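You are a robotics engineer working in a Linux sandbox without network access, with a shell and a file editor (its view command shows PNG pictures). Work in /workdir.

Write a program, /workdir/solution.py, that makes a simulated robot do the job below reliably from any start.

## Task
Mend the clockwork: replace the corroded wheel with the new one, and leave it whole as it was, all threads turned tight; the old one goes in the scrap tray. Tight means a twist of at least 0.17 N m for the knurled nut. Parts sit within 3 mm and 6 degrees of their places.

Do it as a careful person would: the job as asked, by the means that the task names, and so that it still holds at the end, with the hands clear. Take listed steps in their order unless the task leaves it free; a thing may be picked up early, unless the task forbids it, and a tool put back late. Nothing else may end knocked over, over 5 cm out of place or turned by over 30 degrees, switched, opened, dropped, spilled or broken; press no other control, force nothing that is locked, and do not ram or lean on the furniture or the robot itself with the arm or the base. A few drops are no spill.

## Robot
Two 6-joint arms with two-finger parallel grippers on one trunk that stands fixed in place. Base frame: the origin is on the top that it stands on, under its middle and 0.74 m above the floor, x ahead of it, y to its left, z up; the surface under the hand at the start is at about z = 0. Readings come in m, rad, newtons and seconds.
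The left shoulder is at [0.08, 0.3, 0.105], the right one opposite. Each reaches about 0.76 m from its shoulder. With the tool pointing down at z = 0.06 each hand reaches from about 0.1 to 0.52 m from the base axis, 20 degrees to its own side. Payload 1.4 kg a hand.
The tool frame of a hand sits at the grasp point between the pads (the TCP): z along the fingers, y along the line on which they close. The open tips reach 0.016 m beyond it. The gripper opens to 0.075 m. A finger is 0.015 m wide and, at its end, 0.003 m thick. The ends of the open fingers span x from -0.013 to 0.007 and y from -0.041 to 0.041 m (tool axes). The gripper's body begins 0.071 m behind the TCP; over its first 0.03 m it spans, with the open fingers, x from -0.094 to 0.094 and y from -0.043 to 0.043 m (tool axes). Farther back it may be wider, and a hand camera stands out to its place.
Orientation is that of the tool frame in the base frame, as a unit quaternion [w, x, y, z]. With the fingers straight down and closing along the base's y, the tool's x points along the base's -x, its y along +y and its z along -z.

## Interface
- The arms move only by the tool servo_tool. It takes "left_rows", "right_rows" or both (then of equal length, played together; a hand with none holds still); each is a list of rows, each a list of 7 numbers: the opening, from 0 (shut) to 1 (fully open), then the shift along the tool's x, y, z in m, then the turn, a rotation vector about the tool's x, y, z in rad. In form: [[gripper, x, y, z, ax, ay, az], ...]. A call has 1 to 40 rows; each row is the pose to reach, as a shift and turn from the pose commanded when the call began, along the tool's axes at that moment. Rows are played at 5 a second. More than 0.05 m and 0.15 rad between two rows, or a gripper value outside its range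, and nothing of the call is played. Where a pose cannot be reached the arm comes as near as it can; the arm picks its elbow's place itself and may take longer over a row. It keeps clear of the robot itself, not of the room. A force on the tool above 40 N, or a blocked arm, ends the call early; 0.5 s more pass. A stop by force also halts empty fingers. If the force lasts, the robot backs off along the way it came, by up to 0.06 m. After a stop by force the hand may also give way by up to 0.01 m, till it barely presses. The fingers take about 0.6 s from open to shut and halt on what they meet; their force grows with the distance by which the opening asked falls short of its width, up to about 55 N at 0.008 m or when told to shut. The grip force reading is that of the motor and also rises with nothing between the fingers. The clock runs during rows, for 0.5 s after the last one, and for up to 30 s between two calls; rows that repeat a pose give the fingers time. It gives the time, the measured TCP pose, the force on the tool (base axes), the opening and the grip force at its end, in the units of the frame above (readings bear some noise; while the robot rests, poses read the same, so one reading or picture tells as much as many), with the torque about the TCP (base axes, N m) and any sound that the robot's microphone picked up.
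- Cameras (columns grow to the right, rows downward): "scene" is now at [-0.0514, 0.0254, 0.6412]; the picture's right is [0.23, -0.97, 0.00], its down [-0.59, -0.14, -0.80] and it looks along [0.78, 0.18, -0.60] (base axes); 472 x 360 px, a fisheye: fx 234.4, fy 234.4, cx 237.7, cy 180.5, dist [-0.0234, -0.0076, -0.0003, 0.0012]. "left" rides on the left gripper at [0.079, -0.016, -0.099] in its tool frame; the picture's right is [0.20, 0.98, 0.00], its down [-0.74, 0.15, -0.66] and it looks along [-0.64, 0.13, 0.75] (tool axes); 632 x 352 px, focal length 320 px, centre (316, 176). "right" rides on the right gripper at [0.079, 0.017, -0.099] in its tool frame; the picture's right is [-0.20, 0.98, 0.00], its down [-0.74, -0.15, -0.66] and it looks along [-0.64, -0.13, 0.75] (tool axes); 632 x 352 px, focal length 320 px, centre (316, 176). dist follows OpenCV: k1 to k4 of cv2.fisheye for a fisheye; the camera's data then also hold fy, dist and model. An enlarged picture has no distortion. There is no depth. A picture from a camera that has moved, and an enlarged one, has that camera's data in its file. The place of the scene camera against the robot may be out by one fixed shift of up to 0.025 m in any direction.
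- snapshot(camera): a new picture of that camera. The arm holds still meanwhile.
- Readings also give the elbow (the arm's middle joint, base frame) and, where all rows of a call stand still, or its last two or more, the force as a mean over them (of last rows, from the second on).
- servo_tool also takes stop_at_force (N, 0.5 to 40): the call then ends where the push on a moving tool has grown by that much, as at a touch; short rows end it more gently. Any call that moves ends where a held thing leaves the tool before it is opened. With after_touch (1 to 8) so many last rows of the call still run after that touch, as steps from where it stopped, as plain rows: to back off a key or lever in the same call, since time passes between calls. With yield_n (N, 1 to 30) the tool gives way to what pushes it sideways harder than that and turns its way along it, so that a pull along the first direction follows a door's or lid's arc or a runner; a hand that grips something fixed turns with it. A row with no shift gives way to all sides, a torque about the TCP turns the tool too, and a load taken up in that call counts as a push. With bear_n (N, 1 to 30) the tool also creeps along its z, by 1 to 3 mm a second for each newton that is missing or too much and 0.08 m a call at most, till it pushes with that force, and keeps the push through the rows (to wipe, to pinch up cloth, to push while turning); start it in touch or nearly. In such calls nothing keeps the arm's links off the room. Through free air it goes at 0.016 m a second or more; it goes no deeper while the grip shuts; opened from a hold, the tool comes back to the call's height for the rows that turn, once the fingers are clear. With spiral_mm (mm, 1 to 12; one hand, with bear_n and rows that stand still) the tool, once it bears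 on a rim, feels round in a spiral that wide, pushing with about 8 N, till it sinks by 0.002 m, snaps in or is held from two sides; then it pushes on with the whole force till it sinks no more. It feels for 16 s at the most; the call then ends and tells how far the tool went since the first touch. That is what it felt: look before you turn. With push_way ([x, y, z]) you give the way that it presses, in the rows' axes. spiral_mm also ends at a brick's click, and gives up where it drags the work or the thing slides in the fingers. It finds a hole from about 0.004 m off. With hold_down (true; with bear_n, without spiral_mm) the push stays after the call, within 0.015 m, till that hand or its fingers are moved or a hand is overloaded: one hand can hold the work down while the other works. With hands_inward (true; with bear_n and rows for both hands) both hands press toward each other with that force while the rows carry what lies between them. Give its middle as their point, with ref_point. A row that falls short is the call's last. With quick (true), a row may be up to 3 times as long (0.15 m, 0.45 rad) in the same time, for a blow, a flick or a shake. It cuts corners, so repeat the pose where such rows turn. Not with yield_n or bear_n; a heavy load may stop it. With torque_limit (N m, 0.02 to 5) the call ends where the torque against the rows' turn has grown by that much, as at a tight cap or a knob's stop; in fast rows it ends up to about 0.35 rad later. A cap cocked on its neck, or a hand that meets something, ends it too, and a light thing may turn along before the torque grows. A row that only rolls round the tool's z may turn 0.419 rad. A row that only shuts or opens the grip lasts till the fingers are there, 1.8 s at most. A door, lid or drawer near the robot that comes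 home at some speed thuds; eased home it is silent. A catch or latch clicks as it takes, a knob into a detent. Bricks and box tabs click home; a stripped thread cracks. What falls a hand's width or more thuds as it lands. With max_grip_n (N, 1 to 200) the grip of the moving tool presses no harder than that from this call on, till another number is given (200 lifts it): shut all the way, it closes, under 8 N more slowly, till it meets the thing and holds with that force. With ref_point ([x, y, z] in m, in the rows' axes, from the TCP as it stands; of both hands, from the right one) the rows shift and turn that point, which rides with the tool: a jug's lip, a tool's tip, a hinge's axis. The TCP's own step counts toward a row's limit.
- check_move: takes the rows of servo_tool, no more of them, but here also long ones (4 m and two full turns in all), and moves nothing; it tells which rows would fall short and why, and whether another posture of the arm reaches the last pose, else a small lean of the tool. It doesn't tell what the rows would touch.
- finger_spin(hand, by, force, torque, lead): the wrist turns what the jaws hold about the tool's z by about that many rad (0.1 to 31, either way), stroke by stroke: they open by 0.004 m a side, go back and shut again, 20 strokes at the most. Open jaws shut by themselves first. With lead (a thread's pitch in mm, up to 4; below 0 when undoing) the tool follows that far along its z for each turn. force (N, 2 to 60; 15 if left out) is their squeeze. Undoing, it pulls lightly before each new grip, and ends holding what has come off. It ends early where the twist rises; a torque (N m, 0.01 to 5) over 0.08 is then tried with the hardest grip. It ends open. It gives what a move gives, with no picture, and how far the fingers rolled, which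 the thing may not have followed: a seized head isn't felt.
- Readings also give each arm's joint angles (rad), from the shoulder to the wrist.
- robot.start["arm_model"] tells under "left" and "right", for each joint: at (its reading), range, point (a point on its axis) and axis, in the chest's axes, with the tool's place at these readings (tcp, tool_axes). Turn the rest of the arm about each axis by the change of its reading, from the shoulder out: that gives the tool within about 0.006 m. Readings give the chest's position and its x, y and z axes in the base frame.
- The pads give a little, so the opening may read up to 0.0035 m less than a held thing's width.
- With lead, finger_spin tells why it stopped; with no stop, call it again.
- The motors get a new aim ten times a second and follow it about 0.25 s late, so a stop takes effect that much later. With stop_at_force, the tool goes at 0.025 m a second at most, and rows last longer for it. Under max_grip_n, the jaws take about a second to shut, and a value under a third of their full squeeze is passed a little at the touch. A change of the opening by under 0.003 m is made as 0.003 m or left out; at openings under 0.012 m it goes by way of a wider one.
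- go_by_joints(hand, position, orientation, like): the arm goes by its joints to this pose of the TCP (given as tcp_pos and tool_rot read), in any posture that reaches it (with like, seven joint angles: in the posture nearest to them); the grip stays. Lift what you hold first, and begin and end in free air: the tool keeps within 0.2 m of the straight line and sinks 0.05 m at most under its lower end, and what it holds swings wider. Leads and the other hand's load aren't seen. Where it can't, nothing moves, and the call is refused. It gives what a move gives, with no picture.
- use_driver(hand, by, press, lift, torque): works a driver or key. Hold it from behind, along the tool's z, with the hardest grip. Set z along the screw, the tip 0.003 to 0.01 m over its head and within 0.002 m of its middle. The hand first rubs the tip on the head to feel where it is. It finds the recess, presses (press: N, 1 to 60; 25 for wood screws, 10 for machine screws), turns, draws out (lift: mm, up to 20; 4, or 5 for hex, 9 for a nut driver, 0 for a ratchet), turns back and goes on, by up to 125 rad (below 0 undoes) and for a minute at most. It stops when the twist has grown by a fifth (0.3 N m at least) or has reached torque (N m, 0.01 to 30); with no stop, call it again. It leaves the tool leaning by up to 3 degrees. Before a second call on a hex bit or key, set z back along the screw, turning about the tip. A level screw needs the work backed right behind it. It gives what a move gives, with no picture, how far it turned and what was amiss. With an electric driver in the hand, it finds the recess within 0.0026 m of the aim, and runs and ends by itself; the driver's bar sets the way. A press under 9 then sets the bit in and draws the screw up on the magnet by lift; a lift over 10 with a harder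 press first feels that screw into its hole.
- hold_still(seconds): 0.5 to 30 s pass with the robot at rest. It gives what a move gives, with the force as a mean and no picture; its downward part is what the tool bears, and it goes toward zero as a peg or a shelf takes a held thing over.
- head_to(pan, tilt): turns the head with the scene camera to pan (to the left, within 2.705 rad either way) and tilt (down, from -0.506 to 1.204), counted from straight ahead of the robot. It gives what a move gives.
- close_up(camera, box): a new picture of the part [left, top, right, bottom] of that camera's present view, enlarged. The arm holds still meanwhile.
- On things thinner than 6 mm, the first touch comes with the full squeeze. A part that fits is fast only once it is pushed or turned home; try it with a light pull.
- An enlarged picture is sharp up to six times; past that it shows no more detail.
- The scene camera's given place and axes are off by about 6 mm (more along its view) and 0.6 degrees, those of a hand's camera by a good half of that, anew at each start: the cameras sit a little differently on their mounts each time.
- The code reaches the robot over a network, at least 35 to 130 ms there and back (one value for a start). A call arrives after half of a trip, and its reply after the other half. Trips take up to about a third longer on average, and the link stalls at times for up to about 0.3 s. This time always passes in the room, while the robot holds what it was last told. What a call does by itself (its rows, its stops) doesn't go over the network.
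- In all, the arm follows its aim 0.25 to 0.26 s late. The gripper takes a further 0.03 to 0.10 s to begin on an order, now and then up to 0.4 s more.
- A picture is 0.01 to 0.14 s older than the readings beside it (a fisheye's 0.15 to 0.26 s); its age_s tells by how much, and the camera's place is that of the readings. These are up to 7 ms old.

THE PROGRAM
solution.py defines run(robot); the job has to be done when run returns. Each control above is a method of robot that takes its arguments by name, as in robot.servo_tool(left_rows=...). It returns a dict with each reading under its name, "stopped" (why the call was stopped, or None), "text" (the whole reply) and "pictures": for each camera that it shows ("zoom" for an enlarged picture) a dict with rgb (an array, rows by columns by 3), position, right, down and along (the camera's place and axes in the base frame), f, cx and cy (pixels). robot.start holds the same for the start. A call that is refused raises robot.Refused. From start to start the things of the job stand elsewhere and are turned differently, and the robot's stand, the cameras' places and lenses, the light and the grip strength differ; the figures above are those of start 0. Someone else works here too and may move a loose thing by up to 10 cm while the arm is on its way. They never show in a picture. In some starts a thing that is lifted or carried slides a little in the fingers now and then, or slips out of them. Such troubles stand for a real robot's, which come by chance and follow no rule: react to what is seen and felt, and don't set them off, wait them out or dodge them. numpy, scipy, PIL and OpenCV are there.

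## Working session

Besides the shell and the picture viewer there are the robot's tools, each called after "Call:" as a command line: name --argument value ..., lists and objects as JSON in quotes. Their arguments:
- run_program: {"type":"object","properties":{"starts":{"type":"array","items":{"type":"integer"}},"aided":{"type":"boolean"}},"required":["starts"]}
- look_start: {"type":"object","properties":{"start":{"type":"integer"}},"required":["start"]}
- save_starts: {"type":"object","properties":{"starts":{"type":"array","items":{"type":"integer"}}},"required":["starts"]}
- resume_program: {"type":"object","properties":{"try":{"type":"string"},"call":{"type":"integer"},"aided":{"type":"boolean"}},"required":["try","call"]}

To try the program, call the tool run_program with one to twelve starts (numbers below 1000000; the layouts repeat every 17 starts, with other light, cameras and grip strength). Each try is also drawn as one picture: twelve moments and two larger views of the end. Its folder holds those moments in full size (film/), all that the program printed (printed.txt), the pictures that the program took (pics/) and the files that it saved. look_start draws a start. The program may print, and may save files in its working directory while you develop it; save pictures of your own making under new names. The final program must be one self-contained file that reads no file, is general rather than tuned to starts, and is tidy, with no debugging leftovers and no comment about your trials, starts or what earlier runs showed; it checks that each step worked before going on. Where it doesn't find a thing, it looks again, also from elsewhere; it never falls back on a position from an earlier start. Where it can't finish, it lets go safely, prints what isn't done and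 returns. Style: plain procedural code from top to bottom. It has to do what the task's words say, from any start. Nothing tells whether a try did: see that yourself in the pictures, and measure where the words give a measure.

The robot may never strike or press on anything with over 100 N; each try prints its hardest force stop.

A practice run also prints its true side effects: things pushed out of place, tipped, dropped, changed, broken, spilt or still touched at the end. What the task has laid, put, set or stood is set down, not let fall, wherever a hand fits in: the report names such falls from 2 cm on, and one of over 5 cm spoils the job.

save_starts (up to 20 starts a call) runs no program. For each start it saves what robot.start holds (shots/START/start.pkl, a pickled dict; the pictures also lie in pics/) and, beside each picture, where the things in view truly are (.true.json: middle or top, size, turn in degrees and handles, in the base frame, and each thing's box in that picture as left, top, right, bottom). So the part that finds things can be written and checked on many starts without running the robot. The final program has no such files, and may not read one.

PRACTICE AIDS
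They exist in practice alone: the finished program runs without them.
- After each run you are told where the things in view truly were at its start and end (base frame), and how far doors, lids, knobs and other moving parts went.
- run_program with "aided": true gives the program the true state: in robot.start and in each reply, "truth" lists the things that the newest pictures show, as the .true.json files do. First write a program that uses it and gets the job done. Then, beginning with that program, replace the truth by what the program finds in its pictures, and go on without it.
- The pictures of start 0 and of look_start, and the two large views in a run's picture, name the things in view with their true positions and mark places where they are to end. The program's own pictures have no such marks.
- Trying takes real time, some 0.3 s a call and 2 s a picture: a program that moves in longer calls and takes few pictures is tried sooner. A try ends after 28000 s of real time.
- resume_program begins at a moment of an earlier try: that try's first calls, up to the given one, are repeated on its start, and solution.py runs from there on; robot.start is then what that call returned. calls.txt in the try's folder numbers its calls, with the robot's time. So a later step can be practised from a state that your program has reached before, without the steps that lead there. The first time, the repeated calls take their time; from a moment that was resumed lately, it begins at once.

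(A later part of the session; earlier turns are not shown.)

```bash
cd /workdir/dev; cat arm.py
```

```text
# ---------------------------------------------------------------- the arms

JOINTS = [0, 1, 3, 4, 5, 6]
ARM = {}
WORLD = {}


class Mishap(Exception):
    """A step did not work out."""


def need(thing, complaint):
    if thing is None or thing is False or thing is np.False_:
        raise Mishap(complaint)
    return thing


def tool_reading(reply, hand):
    return frame(reply[hand + "_tcp_pos"], Rotation.from_quat(np.roll(reply[hand + "_tool_rot"], -1)).as_matrix())


def take_readings(reply):
    for hand, arm in ARM.items():
        q = np.array(reply[hand + "_joint angles"])[JOINTS]
        moved = np.abs(q - arm["q"])
        if moved.max() > 0.002:
            arm["P"][:6, :6] += np.diag(np.minimum(0.0015 + 0.03 * moved, 0.006) ** 2)
        arm.update(q=q, read=tool_reading(reply, hand), width=reply[hand + "_grip_width"],
                   force=np.array(reply[hand + "_wrist_force"]), moment=np.array(reply[hand + "_moment"]))
    return reply


def set_up_arms(start):
    for hand in ("left", "right"):
        model, chest = start["arm_model"][hand], np.array(start["chest position"])
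        home = frame(model["tcp"] + chest, Rotation.from_matrix(np.array(model["tool_axes"]).T).as_matrix())
        pic = start["pictures"][hand]
        mount = inv(tool_reading(start, hand)) @ view_of(pic)["pose"]
        ARM[hand] = {"at": np.array(model["at"])[JOINTS], "range": np.array(model["range"])[JOINTS],
                     "point": np.array(model["point"])[JOINTS] + chest, "axis": unit(np.array(model["axis"])[JOINTS]),
                     "home": home, "side": 1 if hand == "left" else -1, "resting": False, "adrift": False, "known": False,
                     "q": np.array(model["at"])[JOINTS], "grip": 1.0, "aim": tool_reading(start, hand),
                     "told mount": mount, "mount": mount, "error": np.zeros(9),
                     "lens": (pic["f"], np.array([pic["cx"], pic["cy"]]), pic["rgb"].shape[:2]),
                     "P": np.diag(np.r_[np.radians([1.5, 1.2, 1.2, 2, 2, 2]), 0.011, 0.011, 0.002] ** 2)}
    take_readings(start)


def forward(hand, q):
    """Pose of the tool at the joint angles q, and its Jacobian in base axes."""
    arm = ARM[hand]
    T, points, axes = np.eye(4), [], []
    for point, axis, angle in zip(arm["point"], arm["axis"], q - arm["at"]):
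        points.append(apply(T, point))
        axes.append(T[:3, :3] @ axis)
        R = rot(axis * angle)
        T = T @ frame(point - R @ point, R)
    T = T @ arm["home"]
    return T, np.vstack([np.cross(axes, T[:3, 3] - points).T, np.transpose(axes)])


def true_tool(hand, read=None):
    """Where the tool truly is: its reading, corrected by the learnt joint offsets and base shift."""
    arm = ARM[hand]
    q, error = arm["q"], arm["error"]
    return (frame(error[6:]) @ forward(hand, q + error[:6])[0] @ inv(forward(hand, q)[0])
            @ (arm["read"] if read is None else read))


def joints_for(hand, W, margin=0.02):
    """Joint readings that truly bring the tool to W, or None if it is out of reach."""
    arm = ARM[hand]
    W = frame(-arm["error"][6:]) @ W
    d = W[:3, 3] - 0.15 * W[:3, 2] - arm["point"][0]
    q = arm["at"].copy()
    q[0] = np.arctan2(d[1], d[0]) * arm["axis"][0][2]
    R = forward(hand, q)[0][:3, :3].T @ W[:3, :3]
    q[5] = np.clip(np.arctan2(R[1, 0] - R[0, 1], R[0, 0] + R[1, 1]) * arm["axis"][5] @ arm["home"][:3, 2], -2, 2)
    lo, hi = arm["range"][:, 0] + margin + arm["error"][:6], arm["range"][:, 1] - margin + arm["error"][:6]
    lo[2] = 0.35
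    scale = np.array([1, 1, 1, 0.2, 0.2, 0.2])
    for _ in range(25):
        T, J = forward(hand, q)
        e = np.r_[W[:3, 3] - T[:3, 3], rotvec(W[:3, :3] @ T[:3, :3].T)] * scale
        if np.linalg.norm(e) < 2e-5:
            return q - arm["error"][:6]
        J = J * scale[:, None]
        step = np.linalg.solve(J.T @ J + 1e-5 * np.eye(6), J.T @ e)
        q = np.clip(q + step * min(1.0, 0.5 / np.abs(step).max()), lo, hi)
    return None


def reading_for(hand, W):
    """The reading at which the tool truly stands at W, for a W near its present pose."""
    arm = ARM[hand]
    q = arm["q"].copy()
    offset = inv(forward(hand, q)[0]) @ arm["read"]
    goal = frame(-arm["error"][6:]) @ W @ inv(offset)
    for _ in range(8):
        T, J = forward(hand, q + arm["error"][:6])
        e = np.r_[goal[:3, 3] - T[:3, 3], rotvec(goal[:3, :3] @ T[:3, :3].T)]
        q = q + np.linalg.solve(J.T @ J + 1e-6 * np.eye(6), J.T @ e)
    return forward(hand, q)[0] @ offset


def pointing(p, yaw, lean=0.0):
    """Tool pose at p, fingers down, camera looking toward yaw, finger tips leant that way by lean."""
    return frame(p, rot((0, 0, yaw)) @ rot((0, np.pi - lean, 0)))


def hold_here(robot, hand, reply):
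    """Send the tool to where it is, so that its aim is known again."""
    ARM[hand].update(aim=ARM[hand]["read"], adrift=True)
    take_readings(robot.go_by_joints(hand=hand, position=list(map(float, reply[hand + "_tcp_pos"])),
                                     orientation=list(map(float, reply[hand + "_tool_rot"])),
                                     like=list(map(float, reply[hand + "_joint angles"]))))
    ARM[hand]["adrift"] = False


def rows_for(hand, poses, grips):
    return {hand + "_rows": [[float(g), *map(float, untwist(inv(ARM[hand]["aim"]) @ W))] for g, W in zip(grips, poses)]}


def play(robot, hand, poses, grips=None, **options):
    """Send the tool through these poses (as readings), one row each."""
    arm = ARM[hand]
    grips = [arm["grip"]] * len(poses) if grips is None else grips
    reply = take_readings(robot.servo_tool(**rows_for(hand, poses, grips), **options))
    arm.update(aim=arm["read"] if reply["stopped"] else poses[-1], grip=grips[-1], resting=False)
    if "out of reach" in reply["text"]:
        hold_here(robot, hand, reply)
        raise Mishap("the arm fell short")
    need(not reply["stopped"] or "torque_limit" in options and "torque" in reply["stopped"], "the arm was stopped")
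    return reply


def between(A, B, step=0.03, turn=0.13):
    d = untwist(inv(A) @ B)
    n = int(max(1, np.ceil(np.linalg.norm(d[:3]) / step), np.ceil(np.linalg.norm(d[3:]) / turn)))
    return [A @ twist(d * i / n) for i in range(1, n + 1)]


def move(robot, hand, W, step=0.03, width=None, **options):
    """Straight move to the true pose W nearby."""
    poses = between(ARM[hand]["aim"], reading_for(hand, W), step)
    return play(robot, hand, poses, None if width is None else [width / 0.075] * len(poses), **options)


def swing_path(hand, W):
    """Readings on the way to the true pose W, joint by joint at an even height."""
    q0, q1 = ARM[hand]["q"], need(joints_for(hand, W, 0.0), "it is out of reach")
    A, B = forward(hand, q0)[0], forward(hand, q1)[0]
    path = [forward(hand, q0 + t * (q1 - q0))[0] for t in np.linspace(0, 1, 41)]
    for t, T in zip(np.linspace(0, 1, 41), path):
        T[2, 3] = max(T[2, 3], A[2, 3] + t * (B[2, 3] - A[2, 3]))
    d = np.array([untwist(inv(a) @ b) for a, b in zip(path, path[1:])])
    cost = np.r_[0, np.cumsum(np.maximum(np.linalg.norm(d[:, :3], axis=1) / 0.04,
                                         np.linalg.norm(d[:, 3:], axis=1) / 0.24))]
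    poses = []
    for c in np.linspace(0, cost[-1], int(np.ceil(cost[-1] + 1e-6)) + 1)[1:]:
        i = min(np.searchsorted(cost, c, side="right") - 1, 39)
        poses.append(path[i] @ twist(d[i] * (c - cost[i]) / max(cost[i + 1] - cost[i], 1e-9)))
    return poses


def swing(robot, hand, W, width=None):
    """Longer move through free air to the true pose W."""
    poses = swing_path(hand, W)
    for i in range(0, len(poses), 40):
        part = poses[i:i + 40]
        reply = play(robot, hand, part, None if width is None else [width / 0.075] * len(part), quick=True)
    return reply


def passable(robot, hand, poses, width):
    """Whether the robot finds that it can swing to the first of these true poses and go on through the others."""
    path = swing_path(hand, poses[0])[::-2][::-1] + [forward(hand, joints_for(hand, W, 0.0))[0] for W in poses[1:]]
    return "every row is in reach" in robot.check_move(**rows_for(hand, path, [width / 0.075] * len(path)))["text"]


def set_grip(robot, hand, width, rows=1, **options):
    return play(robot, hand, [ARM[hand]["aim"]] * rows, [width / 0.075] * rows, **options)


# ---------------------------------------------------------------- looking with a hand

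def blank(view, Q):
    """Mark what lies behind these points, given in the camera's frame, as not seen."""
    cv2.fillConvexPoly(view["free"], cv2.convexHull(np.round(pixels(view, Q)).astype(np.int32)), 0)


def look(robot, hand, point=None, size=None):
    """A picture of the hand's camera, enlarged to a field of that size round a point if a size is given."""
    arm = ARM[hand]
    if size is None:
        view = view_of(robot.snapshot(camera=hand)["pictures"][hand])
    else:
        f, centre, (h, w) = arm["lens"]
        Q = apply(inv(true_tool(hand) @ arm["mount"]), point)
        half = np.array([w, h]) / h * np.clip(f * size / Q[2], h / 6, h) / 2
        u = np.clip(Q[:2] / Q[2] * f + centre, half, (w, h) - half)
        box = [float(x) for x in (*(u - half), *(u + half))]
        view = view_of(robot.close_up(camera=hand, box=box)["pictures"]["zoom"])
    view["read"] = view["pose"] @ inv(arm["told mount"])
    for hull in finger_hulls(arm["width"]):
        blank(view, apply(inv(arm["mount"]), hull))
    view["free"] = cv2.erode(view["free"], np.ones((5, 5), np.uint8))
    return view


def camera_pose(hand, view):
    return true_tool(hand, view["read"]) @ ARM[hand]["mount"]


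def calibrate_camera(hand, pic):
    """Find from the outline of the open fingers how the camera truly sits on the hand."""
    arm = ARM[hand]
    found = fit(view_of(pic), [(shape([finger_edges(0.075)]), np.eye(4))], inv(arm["told mount"]),
                spread(0.004, 0.01), tries=24)
    arm["mount"] = inv(found["pose"])
    return found["score"]


def movement_parts(but=None):
    return [(SHAPE["stand"], np.eye(4))] + [(SHAPE[name]["plain"] if name in NUTS else SHAPE[name], B)
                                            for name, B in WORLD["fitted"].items() if name != but]


def fitted_parts(camera, but):
    """The shapes of the parts on the stand, with their poses in a camera's frame."""
    return [(part, inv(camera) @ WORLD["stand"] @ B) for part, B in movement_parts(but)[1:]]


def held_part(hand):
    if hand not in WORLD["held"]:
        return []
    name, B = WORLD["held"][hand]
    return [(SHAPE[name], inv(ARM[hand]["mount"]) @ B)]


def error_jacobian(hand, S):
    """How the pose S, as the hand's camera sees it, twists with the arm's errors."""
    T, J = forward(hand, ARM[hand]["q"] + ARM[hand]["error"][:6])
    J = np.c_[J, np.eye(6, 3)]
    J[:3] += np.cross(J[3:].T, S[:3, 3] - T[:3, 3] - ARM[hand]["error"][6:]).T
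    return -np.kron(np.eye(2), S[:3, :3].T) @ J


def sight_stand(hand, view):
    """Learn the arm's present error from where the stand shows in its camera. False if it doesn't show."""
    arm, S = ARM[hand], WORLD["stand"]
    G = error_jacobian(hand, S)
    T0 = inv(camera_pose(hand, view)) @ S
    for extra, tries in ((0.0, 6 if arm["known"] else 150), (1.0, 100)):
        P = arm["P"] + extra * np.diag(np.r_[np.radians(np.full(6, 0.7)), 0.005, 0.005, 0.0005] ** 2)
        C = G @ P @ G.T
        found = fit(view, movement_parts(), T0, C, held_part(hand), tries)
        if found["score"] > 0.52:
            break
    trace("stand", hand, view, found, movement_parts(), held_part(hand), T0)
    if found["score"] < 0.45 or found["count"] < 30:
        return False
    K = P @ G.T @ np.linalg.inv(C)
    for _ in range(4):
        arm["error"] = arm["error"] + K @ untwist(inv(S) @ camera_pose(hand, view) @ found["pose"])
    arm.update(P=P - K @ (C - found["cov"]) @ K.T, known=True)
    return True


def fit_part(view, name, T0, C, others=(), tries=6):
    """Fit a part that is expected at T0 in the camera's frame; if it fits poorly, try it turned about its axis."""
    parts, turns = [(SHAPE[name], np.eye(4))], SHAPE[name]["turns"]
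    found = fit(view, parts, T0, C, others, tries, turns if len(turns) <= 4 else (0.0,))
    if found["score"] < 0.6:
        again = fit(view, parts, T0, C, others, max(tries // 2, 60 // len(turns)), turns)
        found = max(found, again, key=lambda found: found["merit"])
    trace(name, "", view, found, parts, others, T0)
    return found


def in_axes(C, R):
    """The covariance C of a pose, given along the axes of a frame that is turned by R."""
    return np.kron(np.eye(2), R.T) @ C @ np.kron(np.eye(2), R)


def field(name):
    return None if name == "bridge" else 2.4 * SHAPE[name]["radius"] + 0.004


def gripping(hand):
    return abs(ARM[hand]["width"] - SHAPE[WORLD["held"][hand][0]]["width"] + 0.0013) < 0.0035


def sight_held(robot, hand, needed=True):
    """See how the part sits between the fingers."""
    arm, (name, B) = ARM[hand], WORLD["held"][hand]
    need(gripping(hand), "it is not in the fingers")
    view = look(robot, hand, apply(true_tool(hand) @ B, (0, 0, 0.01)), field(name))
    for slid in (1, 2.5, 5):
        C = in_axes(spread(np.array([0.0012 * slid, 0.0007 * slid ** 0.5, 0.0012 * slid]), (1, 2.5 * slid, 3)), B[:3, :3])
        found = fit_part(view, name, inv(arm["mount"]) @ B, C, tries=int(4 * slid ** 2))
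        if found["score"] > 0.55:
            break
    if found["score"] > (0.36 if name in NUTS else 0.45):
        WORLD["held"][hand] = name, arm["mount"] @ found["pose"]
    else:
        need(not needed, "it doesn't show in the fingers")
    return view


def sight_part(robot, hand, name, P, shift, tilt):
    """Where a part that is expected at P, give or take that shift and tilt, stands for this hand, or None."""
    size = None if name == "bridge" else field(name) + 4 * shift
    view = look(robot, hand, apply(P, (0, 0, 0.01)), size)
    camera = camera_pose(hand, view)
    C = spread(np.array([shift, shift, 0.6 * shift]), (tilt, tilt, 4))
    found = fit_part(view, name, inv(camera) @ P, C, fitted_parts(camera, name), 6 if shift < 0.004 else 40)
    return camera @ found["pose"] if found["score"] > 0.5 and found["count"] > 25 else None
```

```bash
cd /workdir/dev; cat plan.py
```

```text
# ---------------------------------------------------------------- choosing a hand, a grip and a place

TRAVEL_Z = 0.14
LEANS = (0.0, 0.15, 0.3, 0.45, 0.6, -0.3)
SPINS = np.arange(24) * np.pi / 12


def wrapped(angle):
    return (angle + np.pi) % (2 * np.pi) - np.pi


def yaw_of(T):
    return np.arctan2(T[1, 0], T[0, 0])


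def heading(W):
    """The way that the camera of a tool at W looks."""
    return np.arctan2(-W[0, 1], W[1, 1])


def from_base(hand, p):
    return np.asarray(p)[..., :2] - ARM[hand]["point"][0][:2]


def bearing(hand, p):
    return np.arctan2(*from_base(hand, p)[::-1])


def distance(hand, p):
    return np.linalg.norm(from_base(hand, p), axis=-1)


def raised(W, by):
    return frame((0, 0, by)) @ W


def backed(W, by):
    return W @ frame((0, 0, -by))


def by_attempt(choices):
    """The choices in an order that begins with another one at each attempt."""
    k = WORLD["attempt"] % len(choices)
    return choices[k:] + choices[:k]


def seat(name):
    return WORLD["stand"] @ frame(SEAT[name])


def goal_of(name):
    return WORLD["tray"] if name == "old wheel" else seat(name)


def lowest(name, P):
    return apply(P, SHAPE[name]["surface"])[:, 2].min()


def opening(name):
    return SHAPE[name]["width"] + 0.014


def on_pin(name, P):
    return np.linalg.norm((P - seat(name))[:2, 3]) < 0.005


def on_stand(P):
    return np.all(np.abs(apply(inv(WORLD["stand"]) @ P, MIDDLE[:3, 3])[:2]) < (0.115, 0.065))


def buried(name):
    """Whether a part that has fallen into the movement lies under parts that can be taken off."""
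    own = apply(WORLD["loose"][name], SHAPE[name]["surface"])
    for other in {*WORLD["fitted"]} - {"barrel"}:
        points = apply(WORLD["stand"] @ WORLD["fitted"][other], SHAPE[other]["surface"])
        near = np.linalg.norm((points - own.mean(0))[:, :2], axis=1) < SHAPE[name]["radius"] + 0.025 * (other == "bridge")
        if np.any(near & (points[:, 2] > own[:, 2].max())):
            return True
    return False


def clearance(name, P):
    """How far a part that stands at P has to rise to be free."""
    return seat(name)[2, 3] + SHAPE[name]["pin"] + 0.006 - lowest(name, P) if on_pin(name, P) else 0.03


def overhead(hand, W, z=TRAVEL_Z, margin=0.04):
    """The pose W at height z, leant outward as little as the arm needs to reach it, or None."""
    x, y = unit(from_base(hand, W[:3, 3]))
    for lean in np.arange(0, 0.65, 0.1):
        H = frame((W[0, 3], W[1, 3], z), rot((y * lean, -x * lean, 0)) @ W[:3, :3])
        if hand in WORLD["held"]:
            name, B = WORLD["held"][hand]
            H = raised(H, max(0.11 - lowest(name, H @ B), 0))
        if joints_for(hand, H, margin) is not None:
            return H
    return None


def in_the_way(name, P):
    """Points on and under the stand and the other parts, which the gripper has to clear to take that part at P."""
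    things = [(part, WORLD["stand"] @ B) for part, B in movement_parts(name)]
    things += [(SHAPE[other], Q) for other, Q in WORLD["loose"].items() if other != name]
    points = np.vstack([apply(Q, part["surface"]) for part, Q in things]
                       + [apply(WORLD["stand"], oblong(0.11, 0.06, 0.026, 30, 16)[:, :3])])
    apart = np.linalg.norm(points[:, :2] - P[:2, 3], axis=1)
    own = SHAPE[name]["radius"] + 0.002 if on_pin(name, P) else 0.0
    points = np.vstack([points[(apart > own) & (apart < 0.2)] - (0, 0, down) for down in (0, 0.02, 0.04, 0.06)])
    return points[points[:, 2] > lowest(name, P) + 0.002]


def clutter(name, P):
    """Points over the places near a part at P where the table is taken up by things of unknown height."""
    cells = GRID[::5, ::5][~(WORLD["bare"] | taken_up(0.015))[::5, ::5]]
    cells = cells[np.linalg.norm(cells - P[:2, 3], axis=1) < 0.2]
    return np.vstack([np.c_[cells, np.full(len(cells), z)] for z in (0.015, 0.045, 0.11)])


def touches(W, width, points):
    """How many of the points lie in or close to the gripper, open by that width, at W."""
    x, y, z = apply(inv(W), points).T
    up = 0.018 - z
    fingers = (up > 0) & (x < 0.012) & (x > -0.0135 - 0.87 * up) & (np.abs(y) < width / 2 + 0.007 + 0.35 * up)
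    return np.sum(fingers & (z > -0.063) | (z <= -0.063) & (np.abs(x) < 0.105) & (np.abs(y) < 0.055))


def lowest_corner(W, width):
    corners = np.array([(0.005, width / 2 + 0.003, 0.016), (-0.0085, width / 2 + 0.003, 0.016), (0.105, 0.055, -0.063),
                        (-0.105, 0.055, -0.063)])
    return apply(W, np.r_[corners, corners * (1, -1, 1)])[:, 2].min()


def cramped(hand, W):
    """Whether a low tool at W would meet the foot of its own arm or the trunk."""
    p = W[:3, 3] - ARM[hand]["error"][6:]
    aside = ARM[hand]["side"] * wrapped(heading(W) - bearing(hand, p))
    foot = 0.105 if 0.5 < aside < 1.0 else 0.16 if abs(aside) > 0.75 else 0.19
    trunk = 0.115 if -0.1 < aside < 1.0 else 0.15
    return p[2] < 0.09 and (distance(hand, p) < foot or np.linalg.norm(p[:2]) < trunk)


def usual_hold(name, lean, spin=0.0, under=False):
    """Pose of a part in the tool's frame when it is taken with that lean, by its top or by its underside."""
    grasp = frame((0, 0, SHAPE[name]["pads"][under]), rot((np.pi * under, 0, 0)))
    return inv(grasp @ pointing((0, 0, 0.004 * min(abs(lean), 0.6)), spin, lean) @ frame((0.002, 0, -0.01)))


def in_reach(hand, name, P, W, margin):
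    """Whether the arm gets down to the tool pose W, and up from there with the part that is at P."""
    return (all(joints_for(hand, raised(W, up), margin) is not None for up in (clearance(name, P), 0))
            and overhead(hand, W) is not None)


def tool_for(hand, name, P, B, margin=0.04):
    """A tool pose within reach at which the part, held at B, stands at P, or None. Round parts may spin."""
    if distance(hand, P[:3, 3]) > 0.57:
        return None
    ahead = bearing(hand, P[:3, 3]) - heading(P @ inv(B))
    points = in_the_way(name, P)
    spins = ahead + ARM[hand]["side"] * np.array(by_attempt([0, 0.4, -0.4, 0.8, -0.8]) + [1.2, -1.2, 1.6, -1.6])
    for spin in [0.0] if name == "bridge" else spins:
        W = flat(*P[:3, 3], spin) @ frame(-P[:3, 3]) @ P @ inv(B)
        if not cramped(hand, W) and not touches(W, opening(name), points) and in_reach(hand, name, P, W, margin):
            return W
    return None


def suits(hand, name, B, margin):
    """Whether a part that is held at B can go straight to where it belongs."""
    if B[2, 2] > -0.75 or name == "bridge" and abs(B[1, 0]) < 0.95:
        return False
    return tool_for(hand, name, goal_of(name), B, margin) is not None


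def good_holds(name):
    """The hands, leans and spins of the holds from which a part can go straight to where it belongs."""
    hands = nut_grip(name)[:1] if name in NUTS else ARM
    return [(hand, lean, spin) for lean in LEANS for hand in hands for spin in SPINS[[6, 18] if name == "bridge" else [0]]
            if suits(hand, name, usual_hold(name, lean, spin), 0.09)]


def grips(name, P):
    """The hands and tool poses within reach for taking a part at P, the handiest first."""
    good, hard, soft, floor = good_holds(name), in_the_way(name, P), clutter(name, P), lowest(name, P)
    rng, options = np.random.default_rng(WORLD["attempt"]), []
    for under, lean, spin in product((False, True), LEANS + (1.07, -1.07) * (name in NUTS), SPINS):
        W = P @ inv(usual_hold(name, lean, spin, under))
        if W[2, 2] > -0.55 or lowest_corner(W, opening(name)) < floor or under and name == "bridge" and abs(np.sin(spin)) > 0.3:
            continue
        touched = touches(W, opening(name), hard)
        cost = (np.arccos(-W[2, 2].clip(-1)) ** 2 + lean ** 2 + 0.5 * under + 1.5 * (touched > 0) + 0.02 * touched
                + min(0.002 * touches(W, opening(name), soft), 0.1) + 0.08 * WORLD["attempt"] * rng.random())
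        for hand in ARM:
            far, aside = distance(hand, P[:3, 3]), wrapped(heading(W) - bearing(hand, P[:3, 3]))
            relay = under or (hand, lean, spin * (name == "bridge")) not in good
            if far < 0.6:
                options.append((cost + 0.06 * aside ** 2 + 0.3 * cramped(hand, W) + 0.8 * relay
                                + 0.5 * max(far, distance(hand, goal_of(name)[:3, 3])), hand, W))
    options.sort(key=lambda option: option[0])
    return ((hand, W) for _, hand, W in options if in_reach(hand, name, P, W, 0.07))


def footprint(name):
    """Circles (x, radius) that cover a part."""
    if name == "bridge":
        return [(0.0, 0.04)] + [(x, 0.014) for x in (-0.09, -0.065, -0.04, 0.04, 0.065, 0.09)]
    return [(0.0, SHAPE[name]["radius"])]


def under_parts(margin):
    """Mask of the cells that the loose parts cover."""
    mask = np.zeros(GRID.shape[:2], bool)
    for name, P in WORLD["loose"].items():
        for x, r in footprint(name):
            mask |= np.linalg.norm(GRID - apply(P @ MIDDLE, (x, 0, 0))[:2], axis=2) < r + margin
    return mask


def taken_up(margin):
    """Mask of the cells that the stand and the loose parts cover."""
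    local = apply(inv(WORLD["stand"]), np.dstack([GRID, np.zeros(GRID.shape[:2])]))
    return (np.abs(local[..., :2]) < np.add((0.115, 0.065), margin)).all(2) | under_parts(margin)


def stance(name, B):
    """How a part that is held at B is set on the table: level, or if held side on, so tilted that it tips level."""
    if abs(B[2, 2]) > 0.75:
        return np.eye(4) if B[2, 2] < 0 else raised(FLIP, -lowest(name, FLIP))
    return inv(usual_hold(name, 0.5 * np.sign(B[0, 2] * B[2, 2]), 0.0, bool(B[2, 2] > 0))) @ B


def free_place(hand):
    """A pose on the bare table for the part in this hand, from which it can be brought to where it belongs."""
    name, B = WORLD["held"][hand]
    bare = WORLD["bare"] & ~taken_up(0.0) & (np.linalg.norm(GRID - WORLD["tray"][:2, 3], axis=2) > 0.08)
    room = cv2.distanceTransform(np.pad(bare, 1).astype(np.uint8), cv2.DIST_L2, 5)[1:-1, 1:-1] * CELL
    spots = GRID[::6, ::6].reshape(-1, 2)
    out, radius, options = from_base(hand, spots), distance(hand, spots), []
    inner = np.min([distance(other, spots) for other in ARM] + [np.linalg.norm(spots, axis=1)], 0)
    for turn in (0, 0.5, -0.5, 1, -1, 1.5, -1.5) if name == "bridge" else (0,):
        yaw = np.arctan2(out[:, 1], out[:, 0]) + turn - heading(inv(B))
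        gap = np.full(len(spots), 1.0)
        for x, r in footprint(name):
            i, j = np.round((spots + x * np.c_[np.cos(yaw), np.sin(yaw)] - GRID[0, 0]) / CELL).astype(int).T
            gap = np.minimum(gap, room[np.clip(i, 0, len(room) - 1), np.clip(j, 0, room.shape[1] - 1)] - r)
        cost = (np.linalg.norm(spots - goal_of(name)[:2, 3], axis=1) + 6 * np.maximum(0.035 - gap, 0) + 0.02 * abs(turn)
                + 2 * np.maximum(radius - 0.34, 0) + 3 * np.maximum(0.24 - inner, 0) + 3 * np.maximum(spots[:, 0] - 0.36, 0))
        options += list(np.c_[cost, spots, yaw][(gap > 0.016) & (radius < 0.44) & (inner > 0.18)])
    good, places = good_holds(name)[:4], []
    for _, x, y, yaw in sorted(options, key=lambda option: option[0])[:400]:
        P = flat(x, y, 0, yaw) @ stance(name, B)
        if tool_for(hand, name, P, B, 0.12) is not None:
            places.append(P)
            if any(tool_for(other, name, flat(x, y, 0, yaw), usual_hold(name, lean, spin), 0.12) is not None
                   for other, lean, spin in good):
                return P
    return need(next(iter(places), None), "there is no room to set it down")


def nut_pose(name, yaw, lean, rise):
    return flat(*seat(name)[:3, 3] + (0, 0, rise), yaw) @ inv(usual_hold(name, lean))


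def nut_grip(name, hands=("left", "right")):
    """The hand, the lean and the range of headings that give the longest strokes on a nut."""
    P, best = seat(name), (0.0, None)
    for hand in hands:
        ahead, far = bearing(hand, P[:3, 3]), distance(hand, P[:3, 3])
        for lean in LEANS[:4] if far < 0.52 else ():
            span = 0.0
            while span < 1.99 and all(joints_for(hand, nut_pose(name, ahead + s, lean, rise), margin) is not None
                                      for s, rise, margin in ((span + 0.1, 0.02, 0.01), (-span - 0.1, 0.008, 0.05))):
                span += 0.1
            if span - lean - far > best[0] and tool_for(hand, name, P, usual_hold(name, lean), 0.07) is not None:
                best = (span - lean - far, (hand, lean, ahead - span, ahead + span))
            if span > 1.7:
                break
    return need(best[1], "it is out of reach")


def vantages(point):
    """The hands and tool poses from which their cameras see a point on the table."""
    for hand in sorted(ARM, key=lambda hand: distance(hand, point)):
        for aside in by_attempt([0.0, 0.8, -0.8, 1.5, -1.5]) if distance(hand, point) < 0.62 else ():
            way = bearing(hand, point) + aside * ARM[hand]["side"]
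            out = from_base(hand, point) - 0.04 * np.array([np.cos(way), np.sin(way)])
            p = np.minimum(ARM[hand]["point"][0][:2] + unit(out) * min(np.linalg.norm(out), 0.35), (0.35, 1))
            W = overhead(hand, pointing((*p, 0), np.arctan2(*(point[:2] - p)[::-1])))
            if W is not None:
                yield hand, W


def meeting(giver, taker):
    """Level tool poses at which one hand holds out a part, top first, and the other takes it crosswise."""
    name, B = WORLD["held"][giver]
    side = ARM[giver]["side"]
    for yaw in by_attempt([0.0, 0.15, -0.15]) + [0.3, -0.3, 0.45, -0.45, 0.6, -0.6]:
        R = (pointing((0, 0, 0), yaw - side * np.pi / 2, np.pi / 2) @ flat(0, 0, 0, side * np.pi / 2))[:3, :3]
        G = frame((0.22, 0.02 * side, 0.22), tipping(R @ B[:3, 2], R[:, 2]) @ R)
        W = crosswise(name, G @ B)
        if all(joints_for(hand, T, 0.12) is not None for hand, T in ((giver, G), (taker, W), (taker, backed(W, 0.07)))):
            return G
    raise Mishap("the hands cannot meet")


def crosswise(name, P):
    """The tool pose, camera below, that takes by its top a part which is held out at P."""
    return P @ inv(usual_hold(name, 0.0, np.arctan2(P[2, 1], P[2, 0])))
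```

```bash
cd /workdir; ls runs | tail -12; for s in 67 53 68; do d=$(ls -d runs/025_start$s); echo "== $d"; cat $d/printed.txt | head -30; grep -n -B12 -A3 "steps farther" $d/trace.txt | cut -c1-220 | head -40; done
```

```text
024_start64
024_start65
024_start66
024_start67
025_start53
025_start57
025_start63
025_start65
025_start66
025_start67
025_start68
025_start69
== runs/025_start67
INJECTED drop of second nut at [ 0.248 -0.158  0.139]
second nut: the arm was stopped
INJECTED drop of first nut at [0.258 0.175 0.139]
first nut: the arm was stopped
INJECTED drop of third wheel at [ 0.28  -0.063  0.137]
third wheel: the arm was stopped
first nut: row 2 steps farther than a row can; nothing moved
second nut: it is not where it was
Done.
314-[442 496s] v157 first nut  s 0.77 n 189 d [-0. -0. -0.] [-0.   0.2 -0. ]
315-[443 496s] v158 stand left s 0.69 n 474 d [-0.   0.1 -0.1] [-0.  0. -0.]
316-[443 496s] thread first nut above 1.1 off 0.2 [ 0.2 -0. ] [ 0.  0. -0.] lag [-1.5 -1.3 -0.3]
317-[445 498s] v159 first nut  s 0.79 n 189 d [-0. -0.  0.] [-0.1 -0.  11.2]
318-[446 498s] v160 stand left s 0.68 n 469 d [ 0.  -0.3  0. ] [-0. -0. -0.]
319-[446 498s] thread first nut above -2.9 off 0.4 [-0.1 -0.4] [ 0.  0. -0.] lag [-1.7 -1.  -0.1]
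320-[448 500s] v161 first nut  s 0.78 n 190 d [ 0.   0.1 -0. ] [ 0.7 -0.3 11.3]
321-[449 500s] v162 stand left s 0.69 n 466 d [-0.1  0.2 -0.1] [ 0. -0. -0.]
322-[449 500s] thread first nut above -4.6 off 0.4 [ 0.1 -0.4] [-0. -0. -0.] lag [-1.7 -1.   2.2]
323-[453 502s] v163 stand left s 0.71 n 416 d [ 0.2 -0.  -0.1] [ 0. -0. -0.]
324-[454 502s] v164 first nut  s 0.71 n 259 d [ 0.1 -0.1  0.1] [-0.4  0.1 -0.5]
325-[454 502s] nut [-0.1 -0.1  6.9]
326:[454 502s] MISHAP first nut row 2 steps farther than a row can; nothing moved
327-[454 502s] ===== put_back first nut 1
328-[457 505s] v165 stand left s 0.62 n 703 d [ 0.7  1.9 -0.4] [ 0.3 -0.4  0.5]
329-[459 506s] v166 stand left s 0.61 n 699 d [ 0.   0.  -0.1] [ 0.  -0.  -0.1]
== runs/025_start53
INJECTED drop of first nut at [0.296 0.23  0.14 ]
first nut: the arm was stopped
new wheel: the arm fell short
new wheel: the arm fell short
INJECTED drop of new wheel at [ 0.231 -0.094  0.145]
new wheel: the arm was stopped
INJECTED drop of escape wheel at [0.429 0.069 0.087]
escape wheel: the arm was stopped
escape wheel: the fingers do not get round it
first nut: row 2 steps farther than a row can; nothing moved
Done.
419-[582 540s] v181 first nut  s 0.64 n 183 d [0. 0. 0.] [-0.1  0.  11. ]
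420-[583 540s] v182 stand left s 0.56 n 620 d [-0.  -0.2 -0.1] [-0. -0. -0.]
421-[583 540s] thread first nut above 2.5 off 0.2 [ 0.2 -0.1] [-0. -0. -0.] lag [-1.7  0.9  2.7]
422-[585 542s] v183 first nut  s 0.61 n 185 d [ 0.2 -0.   0.1] [-0.4 -0.2  0.8]
423-[586 542s] v184 stand left s 0.53 n 625 d [-0.2  1.  -0. ] [0.  0.  0.2]
424-[586 542s] thread first nut above 0.5 off 0.3 [0.1 0.3] [-0.  0. -0.] lag [-1.   1.3  4.6]
425-[588 543s] v185 first nut  s 0.63 n 183 d [-0.3 -0.1 -0.2] [ 0.3  0.1 -0.4]
426-[589 543s] v186 stand left s 0.53 n 634 d [-0.2 -0.4  0.1] [-0.1 -0.  -0. ]
427-[589 543s] thread first nut above -4.5 off 0.4 [ 0.4 -0. ] [-0. -0. -0.] lag [-1.9  1.3  4. ]
428-[593 546s] v187 stand left s 0.54 n 671 d [ 0.  -0.  -0.3] [-0.  -0.2 -0. ]
429-[594 546s] v188 first nut  s 0.62 n 266 d [-0.2 -0.2 -0.3] [-0.3  0.4  7.7]
430-[594 546s] nut [-0.2  0.   6.5]
431:[594 546s] MISHAP first nut row 2 steps farther than a row can; nothing moved
432-[594 546s] ===== put_back first nut 1
433-[597 549s] v189 stand left s 0.62 n 686 d [-1.8 -0.6 -0.6] [-0.1  0.2  0. ]
434-[599 550s] v190 stand left s 0.61 n 681 d [ 0.3 -0.1 -0. ] [ 0.  -0.1 -0.1]
== runs/025_start68
INJECTED drop of first nut at [0.348 0.346 0.143]
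first nut: the arm was stopped
INJECTED drop of old wheel at [0.362 0.352 0.16 ]
old wheel: the arm was stopped
INJECTED drop of escape wheel at [0.241 0.263 0.15 ]
escape wheel: the arm was stopped
first nut: row 2 steps farther than a row can; nothing moved
Done.
338-[487 487s] v174 first nut  s 0.82 n 185 d [0. 0. 0.] [ 0.  0. -0.]
339-[488 487s] v175 stand left s 0.62 n 216 d [ 0.  -0.2  0.2] [0.  0.1 0. ]
340-[488 487s] thread first nut above 1.4 off 0.6 [-0.5  0.4] [-0.  0. -0.] lag [ 1.  -0.3 -0.5]
341-[490 488s] v176 first nut  s 0.81 n 185 d [0. 0. 0.] [-0. -0. -0.]
342-[491 488s] v177 stand left s 0.63 n 217 d [ 0.1 -0.1 -0. ] [0. 0. 0.]
343-[491 488s] thread first nut above -1.1 off 0.4 [0.2 0.3] [-0.  0. -0.] lag [ 0.6 -0.6  0.9]
344-[493 490s] v178 first nut  s 0.82 n 186 d [ 0.1 -0.  -0.1] [ 0.1 -0.3 11.1]
345-[494 490s] v179 stand left s 0.63 n 215 d [-0.1 -0.1  0. ] [0.  0.1 0. ]
346-[494 490s] thread first nut above -4.2 off 1.0 [ 1. -0.] [-0. -0. -0.] lag [-0.3 -0.3  2. ]
347-[498 493s] v180 stand left s 0.59 n 274 d [ 0.  -0.2 -0.1] [0. 0. 0.]
348-[499 493s] v181 first nut  s 0.78 n 260 d [0.1 0.  0.1] [-0.3 -0.1  3. ]
349-[499 493s] nut [ 0.  -0.1  6.9]
350:[499 493s] MISHAP first nut row 2 steps farther than a row can; nothing moved
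351-[499 493s] ===== put_back first nut 1
352-[502 495s] v182 stand left s 0.73 n 209 d [-0.4  1.7 -0.2] [ 0.3  0.4 -0.3]
353-[504 496s] v183 stand left s 0.73 n 213 d [0.1 0.1 0.1] [ 0.   0.1 -0.1]
```

```bash
cd /workdir/dev; cat vis.py fit.py
```

```text
from collections import Counter
from itertools import islice, product

import cv2
import numpy as np
from scipy.spatial.transform import Rotation


def frame(p=(0, 0, 0), R=None):
    T = np.eye(4)
    T[:3, 3] = p
    if R is not None:
        T[:3, :3] = R
    return T


def rot(v):
    return cv2.Rodrigues(np.asarray(v, float))[0]


def rotvec(R):
    return Rotation.from_matrix(R).as_rotvec()


def flat(x, y, z, yaw=0.0):
    return frame((x, y, z), rot((0, 0, yaw)))


def inv(T):
    return frame(-T[:3, :3].T @ T[:3, 3], T[:3, :3].T)


def apply(T, P):
    return np.asarray(P, float) @ T[:3, :3].T + T[:3, 3]


def unit(v):
    return v / np.maximum(np.linalg.norm(v, axis=-1, keepdims=True), 1e-12)


def tipping(a, b):
    """The least rotation that takes the direction a to the direction b."""
    return rot(unit(np.cross(a, b)) * np.arccos(np.clip(np.dot(a, b), -1, 1)))


def ring(r, z, x=0.0, y=0.0, n=40):
    a = (np.arange(n) + 0.5) * 2 * np.pi / n
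    c, s, o = np.cos(a), np.sin(a), np.zeros(n)
    return np.c_[x + r * c, y + r * s, o + z, -s, c, o]


def line(a, b, n):
    a, b = np.array(a, float), np.array(b, float)
    t = (np.arange(n)[:, None] + 0.5) / n
    return np.c_[a + t * (b - a), np.tile(unit(b - a), (n, 1))]


def oblong(hx, hy, z, nx, ny):
    return np.vstack([line((-hx, s * hy, z), (hx, s * hy, z), nx) for s in (-1, 1)]
                     + [line((s * hx, -hy, z), (s * hx, hy, z), ny) for s in (-1, 1)])


def zigzag(r0, r1, z, count):
    a = np.arange(2 * count + 1) * np.pi / count
    r = np.resize((r0, r1), len(a))
    corners = np.c_[r * np.cos(a), r * np.sin(a), np.full(len(a), z)]
    return np.vstack([line(p, q, 2) for p, q in zip(corners, corners[1:])])


def surface(cyls, boxes):
    """Points on these solids."""
    rings = [ring(k * r, z, x, y, int(6 + 800 * k * r)) for x, y, r, z0, z1, _ in cyls for k in (1, 0.6)
             for z in np.linspace(z0, z1, int(2 + (z1 - z0) / 0.015))]
    return np.vstack([np.zeros((0, 6))] + rings + [oblong(hx, hy, z, 30, 4) for hx, hy, *heights in boxes for z in heights])[:, :3]


def outline(shape, eye):
    """Edge points with tangents of a shape, with the flanks of its cylinders as seen from eye."""
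    E = [shape["edges"] if eye[2] > 0.01 else shape["under"]]
    for x, y, r, z0, z1, n in shape["cyls"]:
        d = eye[:2] - (x, y)
        if n:
            for s in (-1, 1):
                a = np.arctan2(d[1], d[0]) + s * np.arccos(min(1.0, r / np.hypot(*d)))
                q = (x + r * np.cos(a), y + r * np.sin(a))
                E.append(line((*q, z0), (*q, z1), n))
    return np.vstack(E)


def hidden(P, eye, shape, grow):
    """Which of the points P the solids of a shape, grown by that much, hide from eye."""
    D = eye - P
    D[np.abs(D) < 1e-9] = 1e-9
    out = np.zeros(len(P), bool)
    for x, y, r, z0, z1, _ in shape["cyls"]:
        ta, tb = (z0 - grow - P[:, 2]) / D[:, 2], (z1 + grow - P[:, 2]) / D[:, 2]
        q = P[:, :2] - (x, y)
        a, b = (D[:, :2] ** 2).sum(1), (q * D[:, :2]).sum(1)
        disc = b * b - a * ((q * q).sum(1) - (r + grow) ** 2)
        w = np.sqrt(np.maximum(disc, 0))
        lo = np.maximum(np.maximum(np.minimum(ta, tb), (-b - w) / a), 0)
        hi = np.minimum(np.minimum(np.maximum(ta, tb), (-b + w) / a), 1)
        out |= (disc > 0) & (lo < hi)
    for hx, hy, z0, z1 in shape["boxes"]:
        ta = (np.array([-hx, -hy, z0]) - grow - P) / D
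        tb = (np.array([hx, hy, z1]) + grow - P) / D
        out |= np.maximum(np.minimum(ta, tb).max(1), 0) < np.minimum(np.maximum(ta, tb).min(1), 1)
    return out


def gradients(rgb, blur):
    img = cv2.GaussianBlur(np.log(rgb.astype(np.float32) + 40), (0, 0), blur)
    gx, gy = cv2.Sobel(img, cv2.CV_32F, 1, 0) / 8, cv2.Sobel(img, cv2.CV_32F, 0, 1) / 8
    return np.dstack([(gx * gx).sum(2), (gx * gy).sum(2), (gy * gy).sum(2)])


def view_of(pic):
    """A picture with its camera's pose and its colour gradients."""
    grad = gradients(pic["rgb"], 1.0)
    R = Rotation.from_matrix(np.array([pic["right"], pic["down"], pic["along"]]).T).as_matrix()
    return {"rgb": pic["rgb"], "grad": grad, "f": pic["f"], "c": np.array([pic["cx"], pic["cy"]]) - 0.5,
            "grain": max(np.sqrt(np.percentile(grad[..., 0] + grad[..., 2], 40)), 0.003),
            "pose": frame(pic["position"], R), "free": np.ones(grad.shape[:2], np.uint8)}


def shrunk_view(view, scale):
    """A smaller view that keeps only the edges which were crisp, and so not those of shadows."""
    def shrink(image):
        return cv2.resize(image, None, fx=scale, fy=scale, interpolation=cv2.INTER_AREA)
    grad = gradients(shrink(view["rgb"]), 0.7)
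    crisp = np.maximum(view["grad"][..., 0] + view["grad"][..., 2] - max(3 * view["grain"], 0.012) ** 2, 0) * view["free"]
    crisp = cv2.GaussianBlur(shrink(np.float32(crisp)), (0, 0), 0.7) * np.float32(2 / scale)
    return {"grad": grad * np.minimum(crisp / (grad[..., 0] + grad[..., 2] + 1e-9), 1)[..., None], "grain": 0.01,
            "f": view["f"] * scale, "c": (view["c"] + 0.5) * scale - 0.5, "free": shrink(view["free"])}


def pixels(view, Q):
    return Q[..., :2] / np.maximum(Q[..., 2:], 1e-3) * view["f"] + view["c"]


def in_sight(view, E, T, blockers):
    """Mask of the edge points E (frame T in the camera) that lie in the picture and are not hidden."""
    Q = apply(T, E[:, :3])
    u = np.round(pixels(view, Q)).astype(int)
    h, w = view["free"].shape
    ok = (Q[:, 2] > 0.02) & (u[:, 0] > 2) & (u[:, 0] < w - 3) & (u[:, 1] > 2) & (u[:, 1] < h - 3)
    ok[ok] = view["free"][u[ok, 1], u[ok, 0]] > 0
    for shape, B, grow in blockers:
        Bi = inv(B)
        ok[ok] = ~hidden(apply(Bi, Q[ok]), Bi[:3, 3], shape, grow)
    return ok


def normals(view, E, T):
    Q = apply(T, E[:, :3])
    u = pixels(view, Q)
    t = unit(pixels(view, Q + 1e-4 * E[:, 3:] @ T[:3, :3].T) - u)
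    return Q, u, np.c_[-t[:, 1], t[:, 0]]


def edge_peaks(view, u, n, reach):
    """Offsets and strengths of the picture's edges along the normals n through the pixels u."""
    s = np.arange(-reach - 1, reach + 2, dtype=np.float32)
    at = (u[:, None] + s[None, :, None] * n[:, None]).astype(np.float32)
    g = cv2.remap(view["grad"], at[..., 0], at[..., 1], cv2.INTER_LINEAR)
    free = cv2.remap(view["free"], at[..., 0], at[..., 1], cv2.INTER_NEAREST)
    nx, ny = n[:, :1], n[:, 1:]
    across = np.maximum(g[..., 0] * nx * nx + 2 * g[..., 1] * nx * ny + g[..., 2] * ny * ny, 1e-12)
    aligned = np.clip((across / (g[..., 0] + g[..., 2] + 1e-12) - 0.7) / 0.2, 0, 1)
    m = np.sqrt(across)
    a, b, c = m[:, :-2], m[:, 1:-1], m[:, 2:]
    peak = (b > a) & (b >= c) & (free[:, 1:-1] > 0)
    offset = s[1:-1] + np.clip(0.5 * (a - c) / np.minimum(a - 2 * b + c, -1e-9), -0.5, 0.5)
    q = (b / (3 * view["grain"])) ** 3
    return offset, peak * aligned[:, 1:-1] * q / (1 + q)


def twist(d):
    return frame(d[:3], rot(d[3:]))


def untwist(T):
    return np.r_[T[:3, 3], rotvec(T[:3, :3])]


def spread(shift, turn):
    """Covariance of a pose from the standard deviations of its shift (m) and its turn (degrees)."""
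    return np.diag(np.r_[np.ones(3) * shift, np.radians(np.ones(3) * turn)] ** 2)


def along_ray(T, shift, C):
    """The covariance C of the pose T in a camera's frame, widened by a shift along the line of sight."""
    ray = np.r_[unit(inv(T)[:3, 3]), 0, 0, 0]
    return C + shift ** 2 * np.outer(ray, ray)


def seen_edges(view, parts, T, others):
    """Visible edge points, in the frame T, of the parts (shape, pose in T); others (shape, pose) only hide."""
    eye = inv(T)[:3, 3]
    E = []
    for part, B in parts:
        e = outline(part, apply(inv(B), eye))
        E.append(np.c_[apply(B, e[:, :3]), e[:, 3:] @ B[:3, :3].T])
    E = np.vstack(E)
    blockers = [(part, T @ B, -0.0003) for part, B in parts] + [(part, B, 0.0005) for part, B in others]
    return E[in_sight(view, E, T, blockers)]


def settle(view, E, T0, C, d, blurs):
    """Draw the edges E, at T0 twisted by d, onto the picture's edges. C is the prior covariance of d."""
    Ci = np.linalg.inv(C)
    for blur in blurs:
        T = T0 @ twist(d)
        Q, u, n = normals(view, E, T)
        offset, strength = edge_peaks(view, u, n, int(2.5 * blur + 2))
        g = view["f"] / Q[:, 2:] * np.c_[n, -(n * Q[:, :2]).sum(1, keepdims=True) / Q[:, 2:]] @ T0[:3, :3]
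        J = np.c_[g, np.cross(E[:, :3] @ rot(d[3:]).T, g)]
        step = np.zeros(6)
        for _ in range(4):
            w = strength * np.exp(-0.5 * ((offset - (J @ step)[:, None]) / blur) ** 2)
            total = w.sum(1)
            y = (w * offset).sum(1) / (total + 1e-9)
            JW = J.T * (total / (total + 0.3) / (2 * blur) ** 2)
            H = JW @ J + Ci
            step = np.linalg.solve(H, JW @ y - Ci @ d)
        d = d + step
    hits = (strength * np.exp(-0.5 * ((offset - (J @ step)[:, None]) / max(blur, 1.0)) ** 2)).max(1)
    return d, np.linalg.inv(H), hits


def fit(view, parts, T0, C, others=(), tries=8, turns=(0.0,)):
    """Best pose in the camera's frame of a group of parts that is expected at T0 with covariance C."""
    rng = np.random.default_rng(1)
    root = np.linalg.cholesky(C)
    fine = 1.0 if view["f"] < 700 else 1.5
    best = {"pose": T0, "cov": C, "score": 0.0, "even": 0.0, "count": 0, "merit": -np.inf}
    for turn in turns:
        Tk = T0 @ flat(0, 0, 0, turn)
        turned = np.kron(np.eye(2), rot((0, 0, -turn)))
        Ck = turned @ C @ turned.T
        E = seen_edges(view, parts, Tk, others)
        if len(E) < 12:
            continue
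        u = pixels(view, apply(Tk, E[:, :3]))
        starts = [np.zeros(6)] + [turned @ root @ rng.normal(size=6) for _ in range(max(tries - 1, 6))]
        wander = np.mean([np.abs(pixels(view, apply(Tk @ twist(d), E[:, :3])) - u).mean() for d in starts[1:]])
        ladder = [b * fine for b in (8, 6, 4, 3, 2, 1.4) if b * fine < 1.5 * wander] + [fine]
        for k, d in enumerate(starts[:tries]):
            d = settle(view, E[::2] if len(E) > 200 else E, Tk, Ck, d, ladder[min(k % 3, len(ladder) - 1):])[0]
            E1 = seen_edges(view, parts, Tk @ twist(d), others)
            if len(E1) < 12:
                continue
            d, cov, hits = settle(view, E1, Tk, Ck, d, [fine, 0.7 * fine])
            merit = hits.sum() / (len(hits) + 10) - 0.002 * d @ np.linalg.solve(Ck, d) - 0.03 * (turn == np.pi)
            if merit > best["merit"]:
                n = normals(view, E1, Tk @ twist(d))[2]
                even = np.linalg.eigvals(np.linalg.solve(n.T @ n + 2 * np.eye(2), n.T * hits @ n)).real.min()
                best = {"pose": Tk @ twist(d), "cov": cov, "score": hits.mean(), "even": even, "count": len(hits), "merit": merit}
    return best
```

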